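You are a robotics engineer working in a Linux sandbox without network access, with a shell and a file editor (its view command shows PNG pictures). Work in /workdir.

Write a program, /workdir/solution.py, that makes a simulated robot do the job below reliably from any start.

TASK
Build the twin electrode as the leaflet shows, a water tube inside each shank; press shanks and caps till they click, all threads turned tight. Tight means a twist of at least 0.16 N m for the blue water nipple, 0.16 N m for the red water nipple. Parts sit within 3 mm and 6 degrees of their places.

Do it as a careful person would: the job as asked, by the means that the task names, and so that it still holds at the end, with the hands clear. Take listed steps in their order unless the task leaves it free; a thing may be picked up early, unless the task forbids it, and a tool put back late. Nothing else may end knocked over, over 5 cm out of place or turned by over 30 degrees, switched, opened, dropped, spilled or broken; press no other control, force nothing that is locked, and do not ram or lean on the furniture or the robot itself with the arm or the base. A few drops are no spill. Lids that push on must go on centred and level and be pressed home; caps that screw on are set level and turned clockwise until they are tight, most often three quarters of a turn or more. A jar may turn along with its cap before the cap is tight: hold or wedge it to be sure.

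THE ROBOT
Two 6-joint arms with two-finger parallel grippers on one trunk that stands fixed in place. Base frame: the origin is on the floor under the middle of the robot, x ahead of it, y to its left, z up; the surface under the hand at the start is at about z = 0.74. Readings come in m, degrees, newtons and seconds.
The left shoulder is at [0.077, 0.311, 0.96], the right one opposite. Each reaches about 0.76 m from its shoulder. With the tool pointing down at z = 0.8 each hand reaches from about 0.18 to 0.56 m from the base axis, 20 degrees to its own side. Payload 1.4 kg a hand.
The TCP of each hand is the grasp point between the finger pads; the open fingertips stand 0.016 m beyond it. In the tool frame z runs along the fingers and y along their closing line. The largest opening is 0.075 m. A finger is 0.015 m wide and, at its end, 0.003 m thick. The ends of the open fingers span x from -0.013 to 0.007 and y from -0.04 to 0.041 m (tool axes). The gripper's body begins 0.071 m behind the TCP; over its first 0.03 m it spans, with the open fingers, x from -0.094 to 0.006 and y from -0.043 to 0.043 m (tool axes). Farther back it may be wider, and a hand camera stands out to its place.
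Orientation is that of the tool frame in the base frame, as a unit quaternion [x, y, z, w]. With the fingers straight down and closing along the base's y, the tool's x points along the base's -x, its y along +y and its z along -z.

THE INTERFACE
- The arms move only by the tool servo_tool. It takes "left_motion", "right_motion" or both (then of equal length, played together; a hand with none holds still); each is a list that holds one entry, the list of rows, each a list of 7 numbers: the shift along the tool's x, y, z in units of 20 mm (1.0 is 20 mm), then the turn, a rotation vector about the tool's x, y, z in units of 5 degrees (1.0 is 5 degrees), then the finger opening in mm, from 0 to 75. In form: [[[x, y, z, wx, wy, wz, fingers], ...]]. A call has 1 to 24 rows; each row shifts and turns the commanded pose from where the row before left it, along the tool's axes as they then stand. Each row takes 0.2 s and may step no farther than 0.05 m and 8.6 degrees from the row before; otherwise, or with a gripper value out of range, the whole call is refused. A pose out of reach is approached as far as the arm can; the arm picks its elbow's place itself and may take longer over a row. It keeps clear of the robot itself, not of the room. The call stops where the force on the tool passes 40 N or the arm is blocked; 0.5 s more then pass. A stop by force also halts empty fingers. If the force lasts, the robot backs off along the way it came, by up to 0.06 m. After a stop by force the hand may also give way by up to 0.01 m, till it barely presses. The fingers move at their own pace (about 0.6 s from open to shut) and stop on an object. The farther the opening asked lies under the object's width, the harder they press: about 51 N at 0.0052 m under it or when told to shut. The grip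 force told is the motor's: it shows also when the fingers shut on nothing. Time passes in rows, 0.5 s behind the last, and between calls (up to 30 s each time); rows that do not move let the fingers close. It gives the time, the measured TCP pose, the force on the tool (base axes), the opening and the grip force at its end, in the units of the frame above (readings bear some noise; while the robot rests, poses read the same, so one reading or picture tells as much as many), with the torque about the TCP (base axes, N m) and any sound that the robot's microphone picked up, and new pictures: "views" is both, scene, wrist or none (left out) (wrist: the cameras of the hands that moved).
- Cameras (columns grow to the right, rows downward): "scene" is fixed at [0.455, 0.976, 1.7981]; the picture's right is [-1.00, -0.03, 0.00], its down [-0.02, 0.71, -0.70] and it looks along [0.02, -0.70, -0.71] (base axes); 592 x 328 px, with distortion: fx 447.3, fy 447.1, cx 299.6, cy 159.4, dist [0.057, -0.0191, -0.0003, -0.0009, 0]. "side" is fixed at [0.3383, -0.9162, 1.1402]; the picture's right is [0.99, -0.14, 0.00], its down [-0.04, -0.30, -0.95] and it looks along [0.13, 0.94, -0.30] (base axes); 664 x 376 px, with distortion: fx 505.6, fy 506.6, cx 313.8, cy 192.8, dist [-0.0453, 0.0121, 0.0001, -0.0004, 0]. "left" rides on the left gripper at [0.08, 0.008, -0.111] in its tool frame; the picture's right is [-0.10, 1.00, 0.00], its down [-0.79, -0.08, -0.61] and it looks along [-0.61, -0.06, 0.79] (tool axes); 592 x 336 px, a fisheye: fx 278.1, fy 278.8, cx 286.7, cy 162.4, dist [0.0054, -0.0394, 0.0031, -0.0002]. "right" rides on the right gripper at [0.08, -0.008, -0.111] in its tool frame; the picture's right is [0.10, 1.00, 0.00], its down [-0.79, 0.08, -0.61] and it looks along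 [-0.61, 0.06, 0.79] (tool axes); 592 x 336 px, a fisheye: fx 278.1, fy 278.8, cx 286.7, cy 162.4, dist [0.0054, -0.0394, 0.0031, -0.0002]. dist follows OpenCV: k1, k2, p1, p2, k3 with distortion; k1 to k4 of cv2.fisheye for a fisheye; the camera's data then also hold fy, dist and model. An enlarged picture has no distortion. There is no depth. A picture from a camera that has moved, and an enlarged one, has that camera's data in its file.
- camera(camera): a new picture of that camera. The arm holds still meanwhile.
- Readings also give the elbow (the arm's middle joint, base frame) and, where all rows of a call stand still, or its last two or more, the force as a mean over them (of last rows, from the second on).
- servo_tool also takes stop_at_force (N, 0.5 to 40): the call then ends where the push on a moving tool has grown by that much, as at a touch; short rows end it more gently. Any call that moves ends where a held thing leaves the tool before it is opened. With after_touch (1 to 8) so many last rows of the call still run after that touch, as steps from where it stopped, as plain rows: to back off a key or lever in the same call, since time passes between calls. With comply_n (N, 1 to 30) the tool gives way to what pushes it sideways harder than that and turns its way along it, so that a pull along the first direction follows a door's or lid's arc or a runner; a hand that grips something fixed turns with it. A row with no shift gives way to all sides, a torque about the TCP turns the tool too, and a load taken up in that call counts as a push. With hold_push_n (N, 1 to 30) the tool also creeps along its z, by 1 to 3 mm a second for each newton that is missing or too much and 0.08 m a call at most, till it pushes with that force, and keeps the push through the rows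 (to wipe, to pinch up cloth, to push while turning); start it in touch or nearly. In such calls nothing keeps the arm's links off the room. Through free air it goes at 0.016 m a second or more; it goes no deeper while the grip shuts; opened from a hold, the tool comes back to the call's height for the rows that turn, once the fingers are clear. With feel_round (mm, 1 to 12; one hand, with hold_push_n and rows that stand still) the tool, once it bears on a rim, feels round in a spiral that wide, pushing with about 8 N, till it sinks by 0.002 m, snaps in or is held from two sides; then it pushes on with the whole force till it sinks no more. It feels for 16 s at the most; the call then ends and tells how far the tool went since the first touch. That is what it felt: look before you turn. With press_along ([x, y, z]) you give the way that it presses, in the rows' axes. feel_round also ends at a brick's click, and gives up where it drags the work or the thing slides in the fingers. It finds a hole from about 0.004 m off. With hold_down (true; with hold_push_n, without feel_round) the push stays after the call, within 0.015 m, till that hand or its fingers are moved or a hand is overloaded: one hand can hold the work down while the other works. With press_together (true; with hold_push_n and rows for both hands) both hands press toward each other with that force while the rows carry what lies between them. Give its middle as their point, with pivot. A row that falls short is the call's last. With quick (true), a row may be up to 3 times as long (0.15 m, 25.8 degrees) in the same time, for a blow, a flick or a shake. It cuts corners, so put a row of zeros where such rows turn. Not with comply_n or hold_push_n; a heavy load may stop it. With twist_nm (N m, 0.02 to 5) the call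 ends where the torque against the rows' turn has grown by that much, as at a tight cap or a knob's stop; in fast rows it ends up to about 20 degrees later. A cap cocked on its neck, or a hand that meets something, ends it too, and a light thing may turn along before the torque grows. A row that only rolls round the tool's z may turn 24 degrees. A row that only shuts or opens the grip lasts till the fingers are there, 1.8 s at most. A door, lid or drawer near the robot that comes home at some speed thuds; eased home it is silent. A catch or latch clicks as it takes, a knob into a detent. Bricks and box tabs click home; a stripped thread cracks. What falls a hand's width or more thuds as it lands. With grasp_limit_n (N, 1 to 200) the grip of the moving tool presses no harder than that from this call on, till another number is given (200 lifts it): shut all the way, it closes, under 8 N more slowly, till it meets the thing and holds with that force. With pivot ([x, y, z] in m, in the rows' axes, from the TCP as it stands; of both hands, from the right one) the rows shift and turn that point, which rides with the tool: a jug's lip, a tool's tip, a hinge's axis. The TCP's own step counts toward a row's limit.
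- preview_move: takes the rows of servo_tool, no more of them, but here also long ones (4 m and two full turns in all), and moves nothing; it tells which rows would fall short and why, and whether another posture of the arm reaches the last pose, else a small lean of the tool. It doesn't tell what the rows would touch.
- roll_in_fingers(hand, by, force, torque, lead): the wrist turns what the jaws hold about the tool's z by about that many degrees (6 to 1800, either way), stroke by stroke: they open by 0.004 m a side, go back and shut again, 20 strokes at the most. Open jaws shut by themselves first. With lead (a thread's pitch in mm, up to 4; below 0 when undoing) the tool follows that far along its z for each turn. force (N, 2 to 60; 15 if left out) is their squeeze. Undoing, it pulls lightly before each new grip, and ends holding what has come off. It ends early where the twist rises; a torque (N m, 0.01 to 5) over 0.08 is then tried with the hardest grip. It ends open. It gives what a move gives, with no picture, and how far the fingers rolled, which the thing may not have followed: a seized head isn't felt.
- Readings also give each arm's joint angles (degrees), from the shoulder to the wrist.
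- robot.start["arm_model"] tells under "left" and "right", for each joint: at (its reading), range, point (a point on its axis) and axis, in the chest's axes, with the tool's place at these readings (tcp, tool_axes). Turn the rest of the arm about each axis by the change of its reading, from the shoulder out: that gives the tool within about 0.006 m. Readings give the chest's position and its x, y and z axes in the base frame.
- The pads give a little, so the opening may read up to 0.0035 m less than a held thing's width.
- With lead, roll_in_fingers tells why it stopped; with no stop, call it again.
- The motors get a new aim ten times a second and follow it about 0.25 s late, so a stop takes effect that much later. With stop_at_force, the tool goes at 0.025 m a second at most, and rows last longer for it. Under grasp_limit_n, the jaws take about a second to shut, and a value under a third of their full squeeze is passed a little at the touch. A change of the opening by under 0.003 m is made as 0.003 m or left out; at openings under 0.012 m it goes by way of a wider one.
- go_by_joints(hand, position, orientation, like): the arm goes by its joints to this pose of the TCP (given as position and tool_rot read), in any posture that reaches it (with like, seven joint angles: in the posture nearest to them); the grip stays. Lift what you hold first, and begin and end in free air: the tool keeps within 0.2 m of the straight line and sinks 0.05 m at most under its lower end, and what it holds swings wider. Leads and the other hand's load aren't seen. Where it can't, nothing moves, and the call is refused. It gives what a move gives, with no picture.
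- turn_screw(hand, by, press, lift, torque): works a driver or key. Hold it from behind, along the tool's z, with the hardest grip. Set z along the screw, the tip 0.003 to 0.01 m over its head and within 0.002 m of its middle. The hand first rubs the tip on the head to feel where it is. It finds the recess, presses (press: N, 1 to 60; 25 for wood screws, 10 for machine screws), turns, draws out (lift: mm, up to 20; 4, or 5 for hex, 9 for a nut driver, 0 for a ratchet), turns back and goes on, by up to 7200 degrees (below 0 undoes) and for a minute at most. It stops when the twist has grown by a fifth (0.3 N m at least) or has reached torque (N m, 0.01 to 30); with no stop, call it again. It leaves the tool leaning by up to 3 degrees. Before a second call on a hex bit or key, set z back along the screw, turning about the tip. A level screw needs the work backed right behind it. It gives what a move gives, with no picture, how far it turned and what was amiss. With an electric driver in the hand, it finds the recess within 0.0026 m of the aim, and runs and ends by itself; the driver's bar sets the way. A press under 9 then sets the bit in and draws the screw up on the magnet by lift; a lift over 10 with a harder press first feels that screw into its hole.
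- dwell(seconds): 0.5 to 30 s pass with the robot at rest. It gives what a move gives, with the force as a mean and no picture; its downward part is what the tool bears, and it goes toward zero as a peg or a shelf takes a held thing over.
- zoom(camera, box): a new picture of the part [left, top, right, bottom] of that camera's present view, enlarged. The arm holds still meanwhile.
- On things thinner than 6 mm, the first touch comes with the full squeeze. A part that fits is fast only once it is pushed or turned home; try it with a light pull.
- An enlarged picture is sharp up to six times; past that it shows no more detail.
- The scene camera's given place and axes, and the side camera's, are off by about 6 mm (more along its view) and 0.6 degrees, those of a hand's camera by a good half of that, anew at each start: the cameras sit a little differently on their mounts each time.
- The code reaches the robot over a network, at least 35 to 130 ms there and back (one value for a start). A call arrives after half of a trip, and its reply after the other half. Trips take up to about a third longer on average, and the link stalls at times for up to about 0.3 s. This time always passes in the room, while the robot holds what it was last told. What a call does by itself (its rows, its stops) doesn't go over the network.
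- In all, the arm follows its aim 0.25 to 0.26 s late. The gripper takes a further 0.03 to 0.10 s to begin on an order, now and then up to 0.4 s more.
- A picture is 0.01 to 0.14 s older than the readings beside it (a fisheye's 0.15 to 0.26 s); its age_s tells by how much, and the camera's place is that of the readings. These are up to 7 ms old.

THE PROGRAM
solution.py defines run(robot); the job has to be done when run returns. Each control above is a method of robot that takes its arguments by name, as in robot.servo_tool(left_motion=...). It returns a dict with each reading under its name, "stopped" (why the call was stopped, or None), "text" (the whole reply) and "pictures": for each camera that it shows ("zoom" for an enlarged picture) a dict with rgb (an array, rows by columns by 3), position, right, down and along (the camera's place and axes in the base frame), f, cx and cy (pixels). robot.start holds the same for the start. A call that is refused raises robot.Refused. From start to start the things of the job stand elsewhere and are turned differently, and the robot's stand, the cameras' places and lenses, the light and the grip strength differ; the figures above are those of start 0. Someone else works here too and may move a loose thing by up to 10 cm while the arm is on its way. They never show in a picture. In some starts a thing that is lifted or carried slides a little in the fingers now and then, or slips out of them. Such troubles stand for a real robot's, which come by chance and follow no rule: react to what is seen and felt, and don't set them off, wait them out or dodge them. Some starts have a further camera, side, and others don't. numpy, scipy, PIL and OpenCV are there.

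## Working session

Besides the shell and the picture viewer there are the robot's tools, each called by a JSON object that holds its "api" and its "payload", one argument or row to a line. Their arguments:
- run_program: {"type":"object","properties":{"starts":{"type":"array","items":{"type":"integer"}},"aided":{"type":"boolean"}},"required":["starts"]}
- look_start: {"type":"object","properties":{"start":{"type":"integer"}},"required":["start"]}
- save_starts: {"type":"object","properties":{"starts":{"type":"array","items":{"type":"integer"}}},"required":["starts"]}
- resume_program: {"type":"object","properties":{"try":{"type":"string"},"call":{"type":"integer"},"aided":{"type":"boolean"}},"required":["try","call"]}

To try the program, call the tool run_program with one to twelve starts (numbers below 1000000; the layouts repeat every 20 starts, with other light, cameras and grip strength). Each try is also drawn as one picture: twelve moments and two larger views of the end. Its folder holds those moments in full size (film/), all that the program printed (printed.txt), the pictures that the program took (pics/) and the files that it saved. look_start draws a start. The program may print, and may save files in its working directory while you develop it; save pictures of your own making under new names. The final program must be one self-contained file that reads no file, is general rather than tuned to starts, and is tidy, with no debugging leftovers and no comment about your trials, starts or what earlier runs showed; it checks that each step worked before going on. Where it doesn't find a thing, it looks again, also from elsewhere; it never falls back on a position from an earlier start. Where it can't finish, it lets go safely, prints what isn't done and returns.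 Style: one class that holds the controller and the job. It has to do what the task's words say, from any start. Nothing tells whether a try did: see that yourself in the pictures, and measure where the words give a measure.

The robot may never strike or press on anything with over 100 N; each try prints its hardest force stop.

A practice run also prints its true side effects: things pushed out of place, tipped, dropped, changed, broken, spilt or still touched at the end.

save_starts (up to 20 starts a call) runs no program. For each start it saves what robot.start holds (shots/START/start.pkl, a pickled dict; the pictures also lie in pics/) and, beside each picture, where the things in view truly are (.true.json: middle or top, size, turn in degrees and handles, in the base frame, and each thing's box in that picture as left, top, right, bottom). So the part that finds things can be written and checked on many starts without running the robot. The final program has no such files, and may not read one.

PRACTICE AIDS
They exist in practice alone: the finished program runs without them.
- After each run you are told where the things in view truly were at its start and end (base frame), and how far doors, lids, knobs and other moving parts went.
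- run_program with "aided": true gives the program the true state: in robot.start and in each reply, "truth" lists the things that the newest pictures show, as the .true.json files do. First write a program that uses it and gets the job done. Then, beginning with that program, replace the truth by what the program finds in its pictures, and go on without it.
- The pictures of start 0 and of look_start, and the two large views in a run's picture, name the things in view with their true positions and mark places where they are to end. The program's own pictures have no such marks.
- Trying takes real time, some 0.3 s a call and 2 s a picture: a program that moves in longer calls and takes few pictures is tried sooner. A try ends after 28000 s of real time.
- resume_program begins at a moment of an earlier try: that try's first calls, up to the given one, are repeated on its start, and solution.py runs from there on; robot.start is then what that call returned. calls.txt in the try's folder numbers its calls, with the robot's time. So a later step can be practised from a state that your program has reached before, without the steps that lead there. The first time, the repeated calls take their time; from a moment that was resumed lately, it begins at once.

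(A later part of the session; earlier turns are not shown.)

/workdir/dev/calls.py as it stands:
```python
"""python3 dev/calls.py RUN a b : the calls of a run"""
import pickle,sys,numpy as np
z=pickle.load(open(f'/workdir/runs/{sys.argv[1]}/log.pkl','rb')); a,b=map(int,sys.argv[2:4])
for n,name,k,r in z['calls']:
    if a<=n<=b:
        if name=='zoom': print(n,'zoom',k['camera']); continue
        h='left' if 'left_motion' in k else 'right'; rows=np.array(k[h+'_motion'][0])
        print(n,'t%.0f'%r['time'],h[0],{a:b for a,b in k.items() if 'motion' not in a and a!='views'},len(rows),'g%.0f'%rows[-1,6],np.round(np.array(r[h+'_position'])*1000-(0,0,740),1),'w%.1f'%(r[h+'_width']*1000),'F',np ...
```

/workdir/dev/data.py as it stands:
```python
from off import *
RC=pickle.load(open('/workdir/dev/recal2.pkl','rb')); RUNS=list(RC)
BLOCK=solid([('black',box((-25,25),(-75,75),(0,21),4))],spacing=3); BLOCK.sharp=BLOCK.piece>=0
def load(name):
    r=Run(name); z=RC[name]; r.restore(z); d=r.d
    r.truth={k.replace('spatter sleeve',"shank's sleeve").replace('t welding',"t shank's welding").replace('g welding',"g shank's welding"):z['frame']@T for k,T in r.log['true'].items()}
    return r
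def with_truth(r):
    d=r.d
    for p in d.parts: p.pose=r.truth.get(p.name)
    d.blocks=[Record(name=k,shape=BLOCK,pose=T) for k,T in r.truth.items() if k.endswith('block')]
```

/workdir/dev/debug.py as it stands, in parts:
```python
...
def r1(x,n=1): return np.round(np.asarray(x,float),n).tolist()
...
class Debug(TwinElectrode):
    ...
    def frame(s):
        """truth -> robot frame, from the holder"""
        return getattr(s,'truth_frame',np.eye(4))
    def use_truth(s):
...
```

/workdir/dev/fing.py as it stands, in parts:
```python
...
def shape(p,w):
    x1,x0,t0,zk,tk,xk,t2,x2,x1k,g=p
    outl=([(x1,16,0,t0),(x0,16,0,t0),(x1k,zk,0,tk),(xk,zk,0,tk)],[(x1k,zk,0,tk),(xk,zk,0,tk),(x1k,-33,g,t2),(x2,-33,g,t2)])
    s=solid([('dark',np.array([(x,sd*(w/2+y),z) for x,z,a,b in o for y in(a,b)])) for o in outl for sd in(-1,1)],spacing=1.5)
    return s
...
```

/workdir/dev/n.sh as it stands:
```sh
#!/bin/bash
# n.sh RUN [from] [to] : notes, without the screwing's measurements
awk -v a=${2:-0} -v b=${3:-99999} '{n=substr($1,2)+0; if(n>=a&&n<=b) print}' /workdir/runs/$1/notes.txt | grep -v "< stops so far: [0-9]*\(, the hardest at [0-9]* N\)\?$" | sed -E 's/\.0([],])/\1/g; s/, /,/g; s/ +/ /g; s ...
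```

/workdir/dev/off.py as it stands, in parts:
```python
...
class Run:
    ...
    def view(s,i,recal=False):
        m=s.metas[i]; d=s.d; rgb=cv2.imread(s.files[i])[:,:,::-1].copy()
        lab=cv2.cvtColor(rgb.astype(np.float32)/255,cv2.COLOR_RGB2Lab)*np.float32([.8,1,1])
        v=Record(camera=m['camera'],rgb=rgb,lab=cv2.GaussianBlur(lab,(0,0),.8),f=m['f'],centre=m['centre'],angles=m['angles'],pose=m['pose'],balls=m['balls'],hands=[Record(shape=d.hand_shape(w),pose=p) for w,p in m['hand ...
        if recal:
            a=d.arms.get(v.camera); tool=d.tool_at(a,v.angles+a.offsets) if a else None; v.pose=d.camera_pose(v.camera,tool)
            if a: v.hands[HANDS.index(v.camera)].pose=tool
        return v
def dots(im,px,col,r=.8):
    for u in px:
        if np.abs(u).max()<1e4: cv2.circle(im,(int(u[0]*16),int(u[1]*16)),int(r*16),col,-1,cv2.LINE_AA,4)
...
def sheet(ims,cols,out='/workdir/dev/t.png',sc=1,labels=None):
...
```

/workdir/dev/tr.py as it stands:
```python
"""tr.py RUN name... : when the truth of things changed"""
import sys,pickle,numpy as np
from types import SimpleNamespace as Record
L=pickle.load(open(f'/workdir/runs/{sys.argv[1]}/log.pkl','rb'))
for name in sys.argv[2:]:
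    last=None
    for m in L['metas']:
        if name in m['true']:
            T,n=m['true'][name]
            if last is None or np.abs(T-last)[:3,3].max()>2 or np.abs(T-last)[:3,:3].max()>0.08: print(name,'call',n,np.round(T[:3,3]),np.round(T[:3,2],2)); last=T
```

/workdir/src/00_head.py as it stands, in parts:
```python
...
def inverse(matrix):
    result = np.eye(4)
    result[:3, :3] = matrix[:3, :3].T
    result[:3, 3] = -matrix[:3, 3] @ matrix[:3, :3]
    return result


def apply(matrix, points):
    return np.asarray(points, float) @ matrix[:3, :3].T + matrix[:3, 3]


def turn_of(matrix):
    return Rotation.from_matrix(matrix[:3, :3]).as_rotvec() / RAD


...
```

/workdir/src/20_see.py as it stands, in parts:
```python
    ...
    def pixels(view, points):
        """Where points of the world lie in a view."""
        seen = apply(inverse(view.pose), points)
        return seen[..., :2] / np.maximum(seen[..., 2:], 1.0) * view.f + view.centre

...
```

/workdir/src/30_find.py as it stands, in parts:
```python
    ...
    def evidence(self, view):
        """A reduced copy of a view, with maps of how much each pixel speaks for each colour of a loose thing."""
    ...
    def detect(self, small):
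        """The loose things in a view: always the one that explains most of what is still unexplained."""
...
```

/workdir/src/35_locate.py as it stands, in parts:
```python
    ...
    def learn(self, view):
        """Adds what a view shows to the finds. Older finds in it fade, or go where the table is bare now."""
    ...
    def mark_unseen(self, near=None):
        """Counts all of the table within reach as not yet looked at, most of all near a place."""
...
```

```bash
cd /workdir/dev; python3 calls.py 027_start61 527 549 | grep -v zoom; W=165 ./n.sh 027_start61 599 612;  python3 calls.py 027_start61 596 612 | grep -v zoom; echo; python3 calls.py 027_start62 468 492 | grep -v zoom; W=165 ./n.sh 027_start62 538 552
```

```text
527 t967 l {} 13 g0 [521.3 131.6 116.9] w6.7 F [-1. -0. -0.] M [-0.03, 0.02, 0.01]   []
528 t970 l {} 8 g0 [522.4 131.  118.5] w6.7 F [-1.  1. -0.] M [0.0, -0.01, 0.02]   []
531 t972 l {} 9 g0 [525.8 130.7 115.3] w6.7 F [ 0. -0.  2.] M [0.03, 0.06, 0.01]   []
532 t975 l {} 8 g0 [525.1 130.7 115.1] w6.7 F [-1.  0.  1.] M [-0.02, -0.05, -0.04]   []
533 t977 l {} 8 g0 [524.6 131.2 115.1] w6.7 F [1. 1. 1.] M [0.01, -0.02, -0.02]   []
534 t979 l {} 8 g0 [522.1 132.2 113.5] w6.7 F [ 1. -1.  0.] M [0.02, 0.0, 0.03]   []
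537 t982 l {} 9 g0 [518.7 133.2 116.1] w6.7 F [ 0. -0. -0.] M [0.0, 0.0, -0.03]   []
538 t985 l {} 8 g0 [520.  133.4 117.5] w6.7 F [ 0.  1. -1.] M [-0.04, -0.03, -0.02]   []
539 t987 l {} 8 g0 [521.5 132.3 118.2] w6.7 F [1. 0. 0.] M [-0.01, -0.01, -0.03]   []
540 t989 l {} 8 g0 [522.  132.4 119.2] w6.7 F [-0.  1. -0.] M [-0.01, 0.05, -0.03]   []
543 t992 l {} 9 g0 [525.3 130.8 115.3] w6.7 F [-3.  1.  0.] M [-0.04, -0.05, -0.02]   []
544 t995 l {} 8 g0 [525.1 130.6 115.4] w6.7 F [ 1. -0.  1.] M [0.01, 0.04, 0.0]   []
545 t997 l {} 8 g0 [523.6 130.9 115.4] w6.7 F [1. 0. 1.] M [0.0, -0.04, -0.05]   []
546 t999 l {} 8 g0 [522.1 131.9 113.8] w6.7 F [0. 0. 0.] M [-0.02, -0.05, 0.04]   []
549 t1002 l {} 9 g0 [518.6 132.6 116.6] w6.7 F [-1.  0. -0.] M [-0.03, -0.05, 0.0]   []
[599 t1078] m [0.1,-0,40.4] -> [0.4,-0.4,40.1] lean [-0,-0.1] [85,99] true [0,-1,39] tilt 0 b [-1,-1,-1]
[605 t1088] m [-0,0.1,34.9] -> [-0.5,0.4,34.4] lean [0.1,-0] [90,98] true [0,0,34] tilt 0 b [-1,-1,-0]
[611 t1098] m [-0.2,0.6,40.9] -> [0.1,0.6,41.4] lean [-0.1,-0.1] [84,100] true [0,0,40] tilt 0 b [-1,-1,-1]
596 t1076 l {} 13 g0 [522.5 132.3 119.1] w6.7 F [-1.  1. -1.] M [0.01, 0.0, -0.01]   []
597 t1078 l {} 8 g0 [523.  131.3 118.5] w6.7 F [-2.  2.  0.] M [0.02, 0.03, -0.03]   []
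600 t1082 l {} 9 g0 [525.5 130.5 115.2] w6.7 F [-1.  1.  1.] M [0.04, -0.01, -0.02]   []
601 t1084 l {} 8 g0 [524.5 131.2 115.4] w6.7 F [ 2. -0.  2.] M [0.02, 0.06, 0.0]   []
602 t1086 l {} 8 g0 [524.1 131.7 115.4] w6.7 F [-1.  0.  0.] M [-0.03, -0.08, -0.01]   []
603 t1088 l {} 8 g0 [522.4 132.4 113.1] w6.7 F [ 1. -0.  1.] M [0.02, 0.0, -0.01]   []
606 t1092 l {} 9 g0 [519.  133.8 115.8] w6.7 F [ 1. -1. -1.] M [0.0, -0.01, -0.01]   []
607 t1094 l {} 8 g0 [521.3 132.6 117.7] w6.7 F [ 1. -1.  0.] M [0.01, 0.0, -0.04]   []
608 t1096 l {} 8 g0 [521.8 132.5 119.3] w6.7 F [-1.  1. -0.] M [-0.02, 0.0, 0.01]   []
609 t1098 l {} 8 g0 [522.5 132.  119.9] w6.7 F [ 1.  0. -1.] M [0.02, -0.04, 0.01]   []
612 t1102 l {} 9 g0 [522.3 131.6 110.8] w6.7 F [-1.  1. -0.] M [-0.01, -0.02, 0.03]   []

468 t871 l {} 8 g0 [344.7 457.6 112.8] w7.0 F [ 1.  1. -0.] M [-0.01, 0.01, 0.01]   []
469 t873 l {} 8 g0 [346.7 457.9 112.9] w7.0 F [-0. -0. -0.] M [0.02, -0.01, 0.0]   []
472 t876 l {} 9 g0 [348.7 458.9 109.5] w7.0 F [-1.  0.  2.] M [0.05, -0.01, 0.0]   []
473 t879 l {} 8 g0 [348.4 459.4 109.5] w7.0 F [1. 0. 3.] M [-0.01, 0.06, 0.03]   []
474 t881 l {} 8 g0 [348.4 459.4 109.5] w7.0 F [-0.  0.  3.] M [0.04, 0.01, 0.03]   []
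475 t883 l {} 8 g0 [348.2 459.4 109.5] w7.0 F [-0.  1.  3.] M [0.03, 0.04, 0.05]   []
478 t886 l {} 9 g0 [343.2 456.1 110.7] w7.0 F [ 1. -0. -1.] M [0.02, -0.08, 0.0]   []
479 t888 l {} 8 g0 [343.4 458.  113.2] w7.0 F [-0.  0.  0.] M [0.02, 0.02, -0.01]   []
480 t891 l {} 8 g0 [345.7 458.9 114.2] w7.0 F [-1.  0. -0.] M [0.03, 0.02, -0.04]   []
481 t893 l {} 8 g0 [345.6 458.  112.7] w7.0 F [-1.  0. -0.] M [0.02, 0.03, 0.03]   []
484 t896 l {} 8 g0 [347.3 457.7 113.1] w7.0 F [-0. -1.  0.] M [-0.03, -0.01, 0.01]   []
487 t899 l {} 9 g0 [349.2 458.6 109.5] w7.0 F [-1. -1.  2.] M [-0.03, 0.08, 0.0]   []
488 t902 l {} 8 g0 [349.  458.8 109.5] w7.0 F [0. 0. 2.] M [0.01, 0.02, 0.01]   []
489 t904 l {} 8 g0 [349.1 458.5 109.5] w7.0 F [0. 0. 2.] M [-0.01, 0.01, 0.0]   []
490 t906 l {} 8 g0 [349.3 458.5 109.6] w7.0 F [-0. -1.  1.] M [0.02, -0.08, -0.01]   []
[538 t976] m [0.7,0.3,40.8] -> [0.2,0.2,40.4] lean [0.1,-0.1] [96,100] true [-0,-0,40] tilt 0 b [-2,-0,-0]
[544 t986] m [2.3,-1,36.2] -> [2.4,-1.2,36.6] lean [-0.5,0.2] [98,100] true [2,-1,36] tilt 1 b [-1,-1,-0]
[550 t996] m [0.1,-0.2,40.5] -> [0,-0.2,40] lean [0,0.1] [93,99] true [-0,-0,39] tilt 0 b [-2,-1,-0]
```

```bash
cd /workdir/dev; W=150 ./n.sh 027_start51 262 450 | head -64
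```

```text
[264 t526] last look [0.88] [-1.1,-2.9,-5.7,0.2,0.7,-0]
[267 t532] closed right width 24.7 in hand [-18.8,0,25] [0.85,-0,-0.52]
[268 t534] STEP red water nipple held
[268 t534] setting 6.4 watcher 5.3
[276 t550] m [2.4,-1.6,71.1] -> [3.6,-0.4,70.5] lean [-0.1,1.5] [95,95] true [1,0,70] tilt 1 b [2,-1,1]
[282 t560] m [4,1.6,64.6] -> [4.1,1.6,64.6] lean [-2.1,-0.8] [96,96] true [1,1,65] tilt 2 b [3,-1,2]
[288 t570] m [3.4,-1.2,61.8] -> [3.1,-1,61.6] lean [-2,-0.1] [96,93] true [0,-1,62] tilt 2 b [3,-2,2]
[294 t579] m [3.9,0.3,61.1] -> [3.9,0.2,61.6] lean [-1.3,-0] [94,95] true [1,0,62] tilt 2 b [3,-2,2]
[300 t588] m [2.9,-0.4,61.6] -> [2.9,-0.2,61.3] lean [-2,-0.1] [96,96] true [0,0,61] tilt 2 b [3,-2,2]
[306 t598] m [3,1.2,60.8] -> [3.2,0.8,60.9] lean [-0.9,0] [94,96] true [1,1,61] tilt 1 b [3,-2,2]
[312 t607] m [2,-0.8,60.7] -> [1.9,-0.6,60.3] lean [-1.4,0.3] [96,95] true [-1,-1,60] tilt 1 b [3,-2,2]
[318 t617] m [1.8,-0.9,61] -> [2,-0.6,61.2] lean [-1,-0.3] [94,97] true [0,-1,61] tilt 1 b [3,-2,2]
[324 t626] m [2.8,0.8,61.1] -> [2.6,0.5,61] lean [-0.5,-0.2] [96,94] true [0,0,61] tilt 1 b [3,-2,2]
[330 t636] m [1.6,-0.1,60.1] -> [1.3,0.1,60.3] lean [-0.9,0.1] [95,95] true [-1,0,60] tilt 1 b [3,-2,2]
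[336 t646] m [1.7,0.9,60.8] -> [2,1.1,60.7] lean [-0.5,-0.1] [96,94] true [0,1,61] tilt 1 b [3,-2,2]
[342 t656] m [0.4,-1.1,59.5] -> [0.4,-1.3,59.7] lean [-0.8,0.2] [94,97] true [-2,-1,60] tilt 1 b [3,-2,2]
[348 t665] m [1.4,-0.4,60.5] -> [1.2,-0.2,60.5] lean [0.4,-0.1] [95,94] true [-1,0,61] tilt 1 b [3,-2,2]
[348 t665] PRINT Trying again: the red water nipple does not go in
[348 t665] RECOVER red water nipple held False
[350 t668] recovered held
[350 t668] STEP red water nipple held
[350 t668] setting 8.4 watcher 5.3
[357 t676] m [2.9,-3,71.9] -> [3.3,-3.4,71.6] lean [-0.3,1.1] [86,92] true [1,-3,72] tilt 0 b [2,-1,1]
[363 t686] m [4.6,-1,61.4] -> [4.4,-0.8,61.6] lean [-0.8,-0.5] [90,90] true [2,-1,62] tilt 2 b [2,-2,2]
[369 t696] m [3.5,-0.3,60.2] -> [3.4,-0.3,60.2] lean [-1.2,0.1] [89,91] true [1,0,60] tilt 1 b [3,-2,2]
[375 t706] m [3.2,0.8,60.6] -> [3.3,0.7,60] lean [-0.7,0.3] [84,90] true [1,1,60] tilt 1 b [3,-2,2]
[381 t715] m [2.9,0.1,59.5] -> [2.6,0,60.1] lean [-1.3,0.1] [87,92] true [0,0,60] tilt 1 b [3,-2,2]
[387 t725] m [2.4,0.7,60.5] -> [2.7,0.5,60.4] lean [-0.5,-0.1] [89,92] true [0,0,61] tilt 1 b [3,-2,2]
[393 t734] m [1.6,-1.3,59.8] -> [1.4,-1.1,59.7] lean [-0.6,0] [89,91] true [-1,-1,60] tilt 1 b [3,-2,2]
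[399 t744] m [2.1,-0.4,60.4] -> [2.1,-0.3,60.1] lean [0.1,-0.1] [85,94] true [0,0,60] tilt 1 b [3,-2,2]
[405 t754] m [1.2,0.3,59.1] -> [1.4,0.3,59.5] lean [-0.1,0.3] [86,92] true [-1,0,60] tilt 1 b [3,-2,2]
[411 t764] m [1.9,0.3,60.1] -> [1.9,0.2,60] lean [-0.2,-0.2] [84,91] true [0,0,60] tilt 1 b [3,-2,2]
[417 t773] m [0.3,-0,58.8] -> [0.2,-0.1,58.9] lean [-0.3,0.2] [87,91] true [-2,0,59] tilt 1 b [3,-2,2]
[423 t783] m [0.9,0,59.8] -> [1,-0.2,59.9] lean [-0,-0.4] [87,92] true [-1,-1,60] tilt 2 b [3,-2,2]
[423 t783] PRINT Trying again: the red water nipple does not go in
[423 t783] RECOVER red water nipple held True
[432 t809] recovered loose
[432 t809] STEP red water nipple loose
[435 t814] identify right [0.72,0.1] [350,-116,12] [-0.87,0.49,0.01]
[438 t827] identify right [0.76,0.09] [356,-117,12] [-0.87,0.5,0.01]
[438 t827] plan right tilt 53.0 open 44 total 5.4 direct
[441 t848] last look [0.88] [-0.4,1.7,3.3,-0.6,-0.3,0]
[446 t858] closed right width 24.5 in hand [11.2,0,22.7] [-0.79,-0,-0.61]
[447 t860] STEP red water nipple held
[447 t860] setting 6.2 watcher 7.1
```

```bash
cd /workdir/dev; python3 calls.py 027_start51 277 306 j| grep -v zoom; python3 pv.py 027_start51 293 294 305 306; python3 tr.py 027_start51 "short shank block"; W=150 ./n.sh 027_start51 255 264
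```

```text
277 t553 r {} 10 g0 [525.1 -45.9  94.1] w24.7 F [-1.  0.  2.] M [-0.24, -0.02, 0.02] [10 63  0 71 35 31 97]  []
278 t555 r {} 9 g0 [525.3 -45.5  93.7] w24.7 F [ 2. -0.  3.] M [-0.6, -0.09, -0.02] [10 63  0 71 34 30 98]  []
279 t558 r {} 9 g0 [525.2 -44.8  93.1] w24.7 F [1. 0. 5.] M [-0.61, -0.08, 0.02] [11 64  0 70 35 30 97]  []
280 t560 r {} 8 g0 [523.3 -45.3  93. ] w24.7 F [-0.  1.  3.] M [-0.21, -0.13, 0.12] [10 64  0 71 35 30 96]  []
283 t563 r {} 8 g0 [522.5 -46.5  91.1] w24.7 F [-0.  0.  4.] M [-0.26, -0.16, 0.21] [10 63  0 72 33 31 97]  []
284 t565 r {} 8 g0 [522.4 -47.   90.8] w24.7 F [ 2. -0.  3.] M [-0.31, -0.16, 0.16] [10 63  0 72 33 31 97]  []
285 t567 r {} 8 g0 [522.4 -47.   90.6] w24.7 F [ 1. -0.  3.] M [-0.26, -0.16, 0.15] [10 63  0 73 33 31 97]  []
286 t570 r {} 8 g0 [522.4 -47.3  90.6] w24.7 F [ 4. -1.  4.] M [-0.48, -0.13, 0.12] [10 63  0 72 34 31 97]  []
289 t572 r {} 9 g0 [523.3 -47.1  90.1] w24.7 F [-1.  0.  6.] M [-0.68, -0.11, 0.01] [10 63  0 72 34 31 97]  []
290 t575 r {} 8 g0 [523.  -46.5  89.8] w24.7 F [-1. -1.  6.] M [-0.62, -0.11, -0.01] [10 63  0 71 34 31 97]  []
291 t577 r {} 8 g0 [523.4 -46.   89.7] w24.7 F [-0. -1.  7.] M [-0.79, -0.16, -0.05] [11 63  0 71 34 31 97]  []
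292 t579 r {} 8 g0 [523.4 -46.   89.8] w24.7 F [1. 0. 5.] M [-0.61, -0.1, 0.03] [11 63  0 71 34 31 97]  []
295 t582 r {} 9 g0 [522.4 -46.2  89.5] w24.7 F [1. 0. 4.] M [-0.43, -0.16, 0.05] [11 63  0 72 34 32 97]  []
296 t584 r {} 8 g0 [522.5 -46.4  90. ] w24.7 F [ 3. -0.  3.] M [-0.46, -0.14, 0.11] [10 63  0 72 33 31 97]  []
297 t586 r {} 8 g0 [522.6 -46.2  89.8] w24.7 F [ 3. -1.  4.] M [-0.46, -0.15, 0.12] [11 63  0 72 33 32 98]  []
298 t588 r {} 8 g0 [522.4 -46.4  90. ] w24.7 F [ 3. -0.  4.] M [-0.53, -0.12, 0.08] [10 63  0 72 33 31 97]  []
301 t591 r {} 9 g0 [523.  -46.   89.6] w24.7 F [-2. -1.  6.] M [-0.84, -0.09, -0.05] [10 64  0 71 35 31 97]  []
302 t594 r {} 8 g0 [523.4 -46.   90.1] w24.7 F [-1. -0.  6.] M [-0.75, -0.12, -0.02] [10 63  0 71 34 31 98]  []
303 t596 r {} 8 g0 [523.1 -45.6  89.7] w24.7 F [-1. -1.  6.] M [-0.72, -0.07, -0.03] [11 64  0 71 34 31 97]  []
304 t598 r {} 8 g0 [523.1 -45.3  89.1] w24.7 F [-2. -0.  7.] M [-0.74, -0.11, -0.04] [11 64  0 71 35 31 97]  []
short shank block call 3 [ 541. -184.   -0.] [0. 0. 1.]
short shank block call 275 [ 544. -168.   14.] [-0.11 -0.55  0.83]
short shank block call 281 [ 545. -160.   19.] [-0.14 -0.73  0.67]
short shank block call 311 [ 543. -161.   18.] [-0.12 -0.71  0.69]
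short shank block call 335 [ 542. -158.   18.] [-0.11 -0.72  0.68]
short shank block call 356 [ 540. -167.   12.] [-0.06 -0.45  0.89]
short shank block call 362 [ 540. -158.   17.] [-0.1  -0.69  0.72]
short shank block call 416 [ 538. -155.   16.] [-0.08 -0.62  0.78]
short shank block call 435 [ 528. -166.   -0.] [0. 0. 1.]
[256 t501] m [0,0,42] -> [-0.2,-0.2,42.3] lean [0.2,0] [94] true [-4,0,42] tilt 0 b [-1,1,-2]
[256 t501] STEP red water nipple loose
[260 t509] identify left [0.93,0.22] [459,1,13] [0.55,-0.83,0]
[260 t509] plan right tilt -58.0 open 44 total 12.7 direct
[264 t526] last look [0.88] [-1.1,-2.9,-5.7,0.2,0.7,-0]
```

View /workdir/dev/t.png

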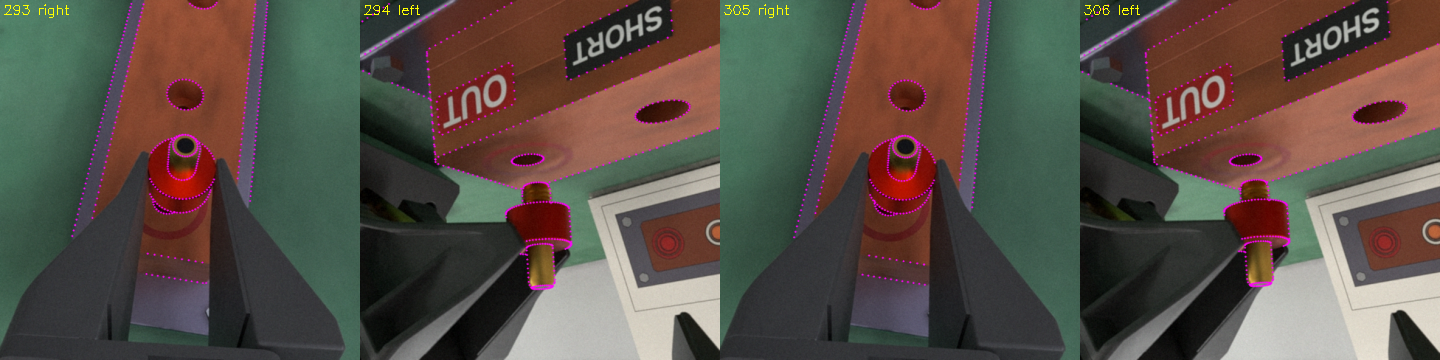

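```bash
cd /workdir/dev; grep -h SURVEY ../runs/027_start*/notes.txt | sed 's/\.0,/,/g; s/, /,/g'; python3 - <<'EOF'
import pickle,numpy as np
z=pickle.load(open('/workdir/runs/027_start51/log.pkl','rb')); last=None
for m in z['metas']:
    p=m['parts']['short water tube'][1]; s=(None if p is None else tuple(np.round(p[:3,3]/4)*4), tuple(None if b is None else tuple(np.round(b[:2,3]/4)*4) for b in m['blocks']))
    if s!=last and m['n']<300: print(m['n'],s)
    last=s
EOF
```

```text
[93 t143] SURVEY 14 [5,5] leaflet True [2.4,0.9,1.7,1,1.5,0.6,1,0.3,0.8,0.2,1.1,1.4,0.7,0.9]
[95 t151] SURVEY 13 [5,6] leaflet True [3,1.9,1.8,1.6,1.8,3,1.5,0,1.5,1.1,2.2,3.1,1.2,2.5]
[93 t138] SURVEY 14 [5,5] leaflet True [1.2,1.4,1.5,0.8,1.1,0.8,0.2,0.4,0.6,1.5,0.9,2.7,0.6,3.1]
[93 t142] SURVEY 14 [5,5] leaflet True [2.6,1.9,1.3,0.5,2,2.1,1.5,0.1,0.5,2,1.2,2.5,1.1,1.0]
[90 t141] SURVEY 13 [5,4] leaflet True [2.5,1.6,1.5,1.8,1.2,3.3,0.2,0.6,1.1,1.2,2.3,0.6,1.3,0.8]
[93 t143] SURVEY 14 [5,5] leaflet True [1.9,2.3,0.8,1.3,2.7,0.9,0.3,0.8,1.1,0.4,0.4,1.1,0.4,1.4]
[90 t134] SURVEY 13 [5,4] leaflet True [2.3,2.8,1.8,1,0.9,0.4,1.2,1.7,0.8,2.3,1.1,1.3,0.6,0.4]
[44 t63] SURVEY 9 [4,0] leaflet True [2.4,1,0.7,0.6,1.9,1.1,1.8,0.5,0.5,0.6,0.6,0.9,1.7,1.1]
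[97 t141] SURVEY 14 [6,5] leaflet True [1.4,1.3,2,0.2,0,0,1.4,0,1,0,1.7,2,1.3,0.7]
[76 t120] SURVEY 14 [5,5] leaflet True [2.7,2,0.6,1.5,1.5,1,1.8,1,0.6,0.5,0.5,1.1,0.7,1.1]
[93 t146] SURVEY 14 [5,5] leaflet True [3.4,1.9,0.2,3.6,1,2.5,1.2,0.6,0.6,1.9,2.9,0.3,0.7,0.6]
[93 t144] SURVEY 14 [5,5] leaflet True [1.2,2.1,1.4,0.9,0.6,2.5,0.4,0.6,1.2,0.6,1.4,2.1,1.5,1.1]
3 (None, (None, None))
64 (None, ((np.float64(456.0), np.float64(252.0)), None))
71 (None, ((np.float64(456.0), np.float64(252.0)), (np.float64(540.0), np.float64(-196.0))))
```

```bash
cd /workdir/dev; cat off.py; cat det.py | head -40
```

```text
"""offline access to a run: rebuilds the controller and its views"""
import sys,pickle,glob,types,time,numpy as np,cv2,os
sys.path.insert(0,'/workdir/dev'); import build
S=types.ModuleType('S'); exec(compile(build.text()+'\n'+open('/workdir/dev/debug.py').read(),'S','exec'),S.__dict__)
globals().update({k:v for k,v in S.__dict__.items() if not k.startswith('__')})
def fake(st):
    r=types.SimpleNamespace(start=pickle.load(open(f'/workdir/shots/{st%20}/start.pkl','rb')),Refused=Exception); return S.Debug(r)
class Run:
    def __init__(s,name):
        s.dir=f'/workdir/runs/{name}/'; s.log=pickle.load(open(s.dir+'log.pkl','rb')); s.metas=s.log['metas']; s.st=int(name.split('start')[1]); s.d=fake(s.st); s.restore(s.log['state'])
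        s.files=sorted(glob.glob(s.dir+'pics/*_zoom.png'),key=lambda f:int(os.path.basename(f).split('_')[0]))[-len(s.metas):]
    def restore(s,z):
        d=s.d; d.holder.pose=z['holder']
        for h,a in d.arms.items(): a.offsets=z['offsets'][h]
        for n,c in d.cameras.items():
            if n in z['errors']: c.error=z['errors'][n]; c.mount=z['mounts'][n]
    def view(s,i,recal=False):
        m=s.metas[i]; d=s.d; rgb=cv2.imread(s.files[i])[:,:,::-1].copy()
        lab=cv2.cvtColor(rgb.astype(np.float32)/255,cv2.COLOR_RGB2Lab)*np.float32([.8,1,1])
        v=Record(camera=m['camera'],rgb=rgb,lab=cv2.GaussianBlur(lab,(0,0),.8),f=m['f'],centre=m['centre'],angles=m['angles'],pose=m['pose'],balls=m['balls'],hands=[Record(shape=d.hand_shape(w),pose=p) for w,p in m['hands']],n=m['n'],meta=m)
        if recal:
            a=d.arms.get(v.camera); tool=d.tool_at(a,v.angles+a.offsets) if a else None; v.pose=d.camera_pose(v.camera,tool)
            if a: v.hands[HANDS.index(v.camera)].pose=tool
        return v
def dots(im,px,col,r=.8):
    for u in px:
        if np.abs(u).max()<1e4: cv2.circle(im,(int(u[0]*16),int(u[1]*16)),int(r*16),col,-1,cv2.LINE_AA,4)
def overlay(d,v,things,cols=((0,255,255),(255,0,255),(255,255,0)),im=None):
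    im=v.rgb[:,:,::-1].copy() if im is None else im
    for k,t in enumerate(things): dots(im,d.edges(v,t)[1],cols[min(k,len(cols)-1)])
    return im
def sheet(ims,cols,out='/workdir/dev/t.png',sc=1,labels=None):
    ims=[cv2.resize(i,None,fx=sc,fy=sc,interpolation=cv2.INTER_AREA) if sc!=1 else i for i in ims]
    H=max(i.shape[0] for i in ims); W=max(i.shape[1] for i in ims); o=np.zeros((H*((len(ims)+cols-1)//cols),W*cols,3),np.uint8)
    for k,i in enumerate(ims):
        i=np.ascontiguousarray(i)
        if labels: cv2.putText(i,str(labels[k]),(3,14),0,.45,(0,255,255),1)
        o[k//cols*H:k//cols*H+i.shape[0],k%cols*W:k%cols*W+i.shape[1]]=i
    cv2.imwrite(out,o)
from data import *
def axis_err(a,b): return np.degrees(np.arccos(np.clip(a[:3,2]@b[:3,2],-1,1)))
def check(name):
    r=load(name); d=r.d; bad=[]; stat=[]; seen=set(); t0=time.time(); n=0
    model=lambda k:'block' if k.endswith('block') else [p for p in d.parts if p.name==k][0].model
    T={k:t for k,t in r.truth.items() if k!='leaflet'}
    for i,m in enumerate(r.metas):
        if m['tag']=='holder': continue
        v=r.view(i,True); found,small=d.detect(v); n+=1; msg=[]; hit=set()
        for f in found:
            c=apply(f.pose,f.part.shape.centre); ks=[(np.linalg.norm(apply(t,f.part.shape.centre)-c),k) for k,t in T.items() if model(k)==f.part.model]; e,k=min(ks) if ks else (999,None)
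            a=axis_err(f.pose,T[k]) if k else 0
            if e>15 or a>30: msg.append('%s %s e%.0f a%.0f q%.2f'%('FALSE' if e>15 else 'turn',f.part.model,e,a,f.quality))
            else: stat.append((m['tag'][:3],f.part.kind,e,a,f.quality))
            if e<15: hit.add(k)
            if e<15 and not m['tag'].startswith('close'): seen.add(k)
        if m['tag'].startswith('close'):
            k=m['tag'][6:].replace('spatter sleeve',"shank's sleeve").replace('t welding',"t shank's welding").replace('g welding',"g shank's welding")
            if k not in hit: msg.append('MISS '+k)
        if msg:
            im=v.rgb[:,:,::-1].copy()
            for f in found: dots(im,d.edges(v,Record(shape=f.part.shape,pose=f.pose))[1],(255,0,255))
            bad.append((im,'%s %d %s'%(name[9:],i,'; '.join(msg))))
    print(name,'%.1fs/view'%((time.time()-t0)/n),'unseen:',[k for k in T if k not in seen],flush=True)
    return bad,stat
if __name__=='__main__':
    import multiprocessing as mp; cv2.setNumThreads(1)
    out=mp.Pool(2).map(check,RUNS[int(sys.argv[1]):int(sys.argv[2])]); bad=sum((o[0] for o in out),[]); stat=sum((o[1] for o in out),[])
    pickle.dump(bad,open('bad.pkl','wb')); print(len(bad),'bad views;',len(stat),'good'); print(' | '.join(b[1] for b in bad)[:2500])
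    for k in sorted({s[1] for s in stat}): print(k,np.percentile([s[2:] for s in stat if s[1]==k and s[0]=='clo'],[50,90],axis=0).tolist() and np.percentile([s[2:] for s in stat if s[1]==k and s[0]=='clo'],[10,50,90],axis=0).T.round(1).tolist())
    if bad: sheet([cv2.resize(b[0],None,fx=.65,fy=.65,interpolation=cv2.INTER_AREA) for b in bad[:20]],5,labels=[b[1] for b in bad])
```

```bash
cd /workdir/dev; cat > sv.py <<'EOF'
"""sv.py RUN... : replays the surveys' pictures"""
from off import *
def setup(name):
    r=Run(name); d=r.d; end=int([l for l in open(r.dir+'notes.txt') if 'SURVEY' in l][0].split()[0][1:])
    z=pickle.load(open(sorted(glob.glob(r.dir+'mark_*.pkl'),key=lambda f:int(f.split('_')[-1][:-4]))[0],'rb'))
    I=[i for i,m in enumerate(r.metas) if m['n']<=end and m['leaflet'] is not None]
    d.leaflet.pose=z['leaflet'].pose; d.holder.pose=z['holder'].pose; d.mark_unseen(); d.true=z['true']; d.truth_frame=z.get('truth_frame',np.eye(4))
    return r,d,I
def errors(d):
    out=[]
    for t in d.blocks+d.parts:
        if t.pose is None: out.append(np.inf); continue
        c=apply(t.pose,t.shape.centre); names=[k for k in d.true if (k.endswith('block') if t.kind=='block' else k.endswith(t.name.split(' ',1)[1]) if t.kind in('sleeve','cap') else k==t.name)]
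        out.append(min(np.linalg.norm((apply(d.frame(),d.true[k].c)-c)[:2]) for k in names))
    return out
def replay(name):
    r,d,I=setup(name); first=None; t0=time.time()
    for k,i in enumerate(I):
        d.learn(r.view(i))
        if first is None and k>=7 and all(t.pose is not None and t.support>=.45 for t in d.blocks+d.parts): first=k-7
    return '%s views %d done %s %.0fs  '%(name,len(I),first,time.time()-t0)+'; '.join('%s s%.1f e%.0f'%(t.name,t.support,e) for t,e in zip(d.blocks+d.parts,errors(d)) if t.support<.45 or e>14)
if __name__=='__main__':
    import multiprocessing as mp; cv2.setNumThreads(1)
    names=sys.argv[1:] or sorted(os.path.basename(f) for f in glob.glob('/workdir/runs/02[47]_start*'))
    for l in mp.Pool(2).imap(replay,names): print(l,flush=True)
EOF
export OMP_NUM_THREADS=1; time python3 sv.py
```

```text
024_start40 views 24 done None 31s  long water tube s0.1 e1; short water tube s0.3 e1
024_start42 views 24 done None 26s  blue dust cap s0.0 einf; short shank's sleeve s0.0 einf
024_start43 views 24 done 15 27s  
024_start45 views 14 done 6 16s  
024_start46 views 24 done None 25s  long water tube s0.2 e1; short water tube s0.4 e1; long shank s0.3 e4
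024_start48 views 24 done None 29s  blue water nipple s0.3 e0; blue dust cap s0.4 e1; long water tube s0.2 e1
024_start49 views 14 done 6 15s  
024_start50 views 18 done 10 20s  
024_start52 views 24 done None 27s  short water tube s0.3 e0; short shank's sleeve s0.8 e14
024_start54 views 24 done None 26s  long water tube s0.4 e1; short water tube s0.4 e2
024_start59 views 24 done 16 28s  
024_start67 views 22 done 14 27s  
027_start44 views 24 done None 30s  short water tube s0.3 e13; short shank s0.2 e4
027_start51 views 24 done None 25s  short water tube s0.0 einf
027_start55 views 24 done None 29s  long water tube s0.2 e6; short water tube s0.4 e2
027_start56 views 24 done None 24s  short water tube s0.1 e5
027_start57 views 24 done None 33s  long water tube s0.2 e504; short water tube s0.6 e503
027_start58 views 24 done None 27s  long water tube s0.3 e1; short shank s0.4 e1; long shank's sleeve s0.4 e1; long shank's welding cap s0.4 e3
027_start61 views 24 done None 27s  red dust cap s0.4 e3; short shank's welding cap s0.4 e10
027_start62 views 10 done 2 11s  
027_start66 views 24 done None 22s  blue water nipple s2.0 e18; red water nipple s0.2 e59; blue dust cap s0.0 einf; red dust cap s0.0 einf; short water tube s0.0 einf; short shank s0.0 einf
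027_start70 views 17 done 9 22s  
027_start73 views 24 done None 25s  blue water nipple s0.2 e2; short shank's sleeve s0.3 e1
027_start94 views 24 done None 25s  long water tube s0.4 e1
real	5m7.684s
user	9m47.636s
sys	0m5.954s
```

```bash
cd /workdir/dev; cat > sv2.py <<'EOF'
from sv import *
r,d,I=setup(sys.argv[1]); ims=[]; L=[]; sel=[int(a) for a in sys.argv[2:]]
for k,i in enumerate(I):
    v=r.view(i); n0=[id(f) for f in d.finds]; keep=list(d.finds); d.learn(v)
    if sel and k not in sel: continue
    im=v.rgb[:,:,::-1].copy(); new=[f for f in d.finds if id(f) not in n0]
    for f in new:
        dots(im,d.pixels(v,apply(f.pose,f.part.shape.skin)),(255,0,255)); u=d.pixels(v,f.centre); cv2.putText(im,'%s %.2f'%(f.part.model[:9],f.weight),(int(u[0]),int(u[1])-20),0,.6,(0,255,255),2)
    ims.append(cv2.resize(im,None,fx=(480 if sel else 240)/im.shape[1],fy=(480 if sel else 240)/im.shape[1],interpolation=cv2.INTER_AREA)); L.append('%d %s'%(k,v.camera))
sheet(ims,3 if sel else 6,labels=L)
EOF
export OMP_NUM_THREADS=1; python3 sv2.py 027_start66
```

```text
(no output)
```

View /workdir/dev/t.png

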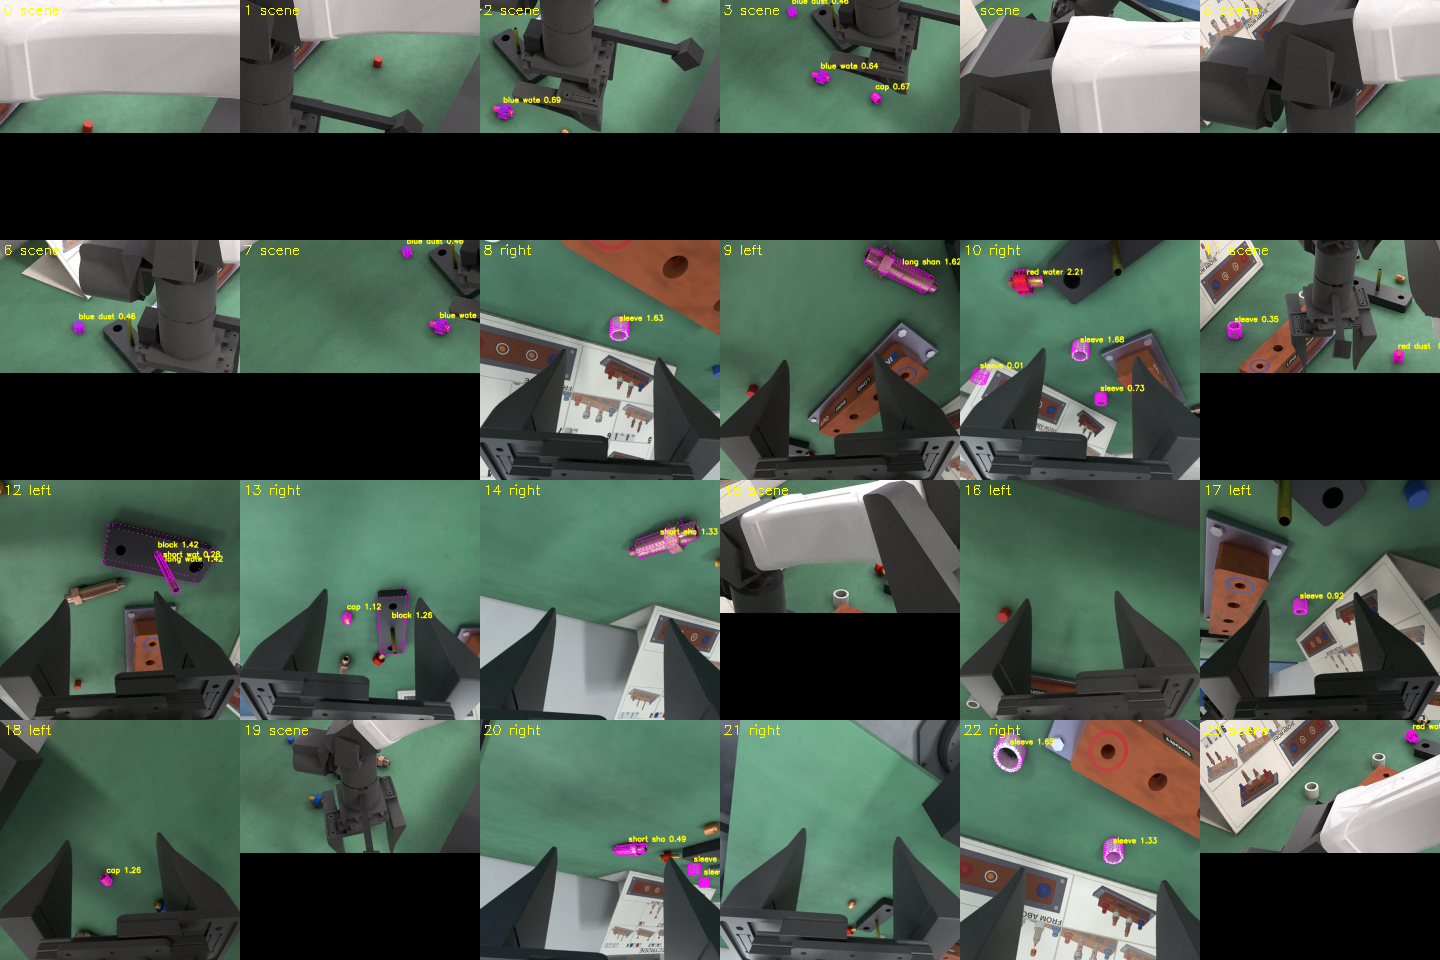

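```bash
cd /workdir/dev; cat > sv3.py <<'EOF'
from sv import *
r,d,I=setup(sys.argv[1]); ims=[]
J=d.judge
def judge(small,o):
    c=J(small,o); print('   ',o.part.model,r1(apply(o.pose,o.part.shape.centre),0),'score %.0f'%(o.score*small.grain**2),o.plausible,'q %.2f'%o.quality); return c
d.judge=judge
for k in map(int,sys.argv[2:]):
    v=r.view(I[k]); print(k,v.camera); sm=d.evidence(v); m=np.dstack([sm.maps['blue'],sm.table*1.0,sm.maps['red']]); d.detect(sm)
    ims+=[cv2.resize(v.rgb[:,:,::-1],(400,400)),cv2.resize(np.uint8(np.clip(m*120,0,255))+np.uint8(sm.veiled[...,None]*14),(400,400))]
sheet(ims,4)
EOF
export OMP_NUM_THREADS=1; python3 sv3.py 027_start66 1 16 17 9; python3 - <<'EOF'
import sys; sys.path.insert(0,'/workdir/dev')
from off import *
for f in sorted(glob.glob('/workdir/runs/02[47]_start*/log.pkl')):
    z=pickle.load(open(f,'rb')); m=[m for m in z['metas'] if m['camera']=='scene'][0]; e=inverse(m['given'])@z['state']['mounts']['scene']; ms=[m for m in z['metas'] if m['camera']=='scene']
    print(f.split('/')[-2][-2:],r1(e[:3,3],0),r1(turn_of(e)),end=' | ')
EOF
```

```text
1 scene
    block [193.0, -8.0, 10.0] score 1821 True q 0.00
    sleeve [481.0, -184.0, 12.0] score 1287 True q 0.00
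    red dust cap [325.0, -168.0, 10.0] score 686 True q 0.00
    sleeve [267.0, -348.0, 12.0] score 471 True q 0.00
16 left
    red dust cap [328.0, -124.0, 10.0] score 794 True q 0.00
    sleeve [407.0, 259.0, 12.0] score 82 True q 0.00
17 left
    blue dust cap [661.0, 226.0, 10.0] score 5262 True q 0.00
    sleeve [647.0, -30.0, 12.0] score 1901 True q 1.50
    block [447.0, -299.0, 10.0] score 1150 True q 0.00
    sleeve [902.0, -525.0, 12.0] score 208 True q 0.00
    sleeve [812.0, -368.0, 12.0] score 144 True q 0.23
    sleeve [748.0, -263.0, 12.0] score 133 True q 0.13
    blue dust cap [436.0, -703.0, 10.0] score 101 True q 0.00
9 left
    long shank [431.0, 168.0, 12.0] score 9233 True q 1.50
    red dust cap [331.0, -126.0, 10.0] score 526 True q 0.00
    sleeve [718.0, 56.0, 12.0] score 91 True q 0.00
40 [-6.0, -8.0, 8.0] [-0.1, 0.1, 0.7] | 42 [-3.0, 13.0, -17.0] [-0.0, 1.1, -0.2] | 43 [-2.0, -1.0, -2.0] [-0.7, -0.2, 0.4] | 45 [3.0, -5.0, 3.0] [-0.0, 0.5, -0.8] | 46 [-43.0, 9.0, -9.0] [-0.3, 1.8, 1.6] | 48 [10.0, -9.0, 8.0] [-0.2, -0.4, -0.4] | 49 [-18.0, 8.0, -12.0] [-0.1, 0.9, 0.1] | 50 [-3.0, -6.0, -18.0] [-0.4, 0.5, 0.5] | 52 [-15.0, -6.0, 10.0] [0.1, 1.1, 0.7] | 54 [58.0, -12.0, 12.0] [0.4, -3.0, -2.7] | 59 [6.0, -3.0, 4.0] [-0.2, 0.9, 0.4] | 67 [-39.0, 7.0, -17.0] [0.3, 1.3, 1.4] | 44 [-13.0, -11.0, 11.0] [-0.7, 0.8, -0.2] | 51 [0.0, 0.0, 0.0] [0.0, 0.0, 0.0] | 55 [-11.0, 9.0, -19.0] [0.2, 1.2, 0.4] | 56 [-6.0, -3.0, 4.0] [-0.2, 0.2, 0.7] | 57 [-7.0, 0.0, -8.0] [-0.3, 0.3, 0.6] | 58 [22.0, -1.0, 8.0] [-0.6, -1.3, -1.0] | 61 [-14.0, 12.0, -17.0] [0.1, -0.5, -0.5] | 62 [9.0, 7.0, -24.0] [-0.5, 0.9, 0.3] | 66 [-16.0, -4.0, 1.0] [1.6, 3.2, 1.3] | 70 [-8.0, -0.0, 1.0] [-0.2, 0.4, 0.2] | 73 [-12.0, -3.0, -4.0] [-0.2, 0.3, -0.9] | 94 [50.0, -17.0, 11.0] [-0.5,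 -2.9, -2.9] | 
```

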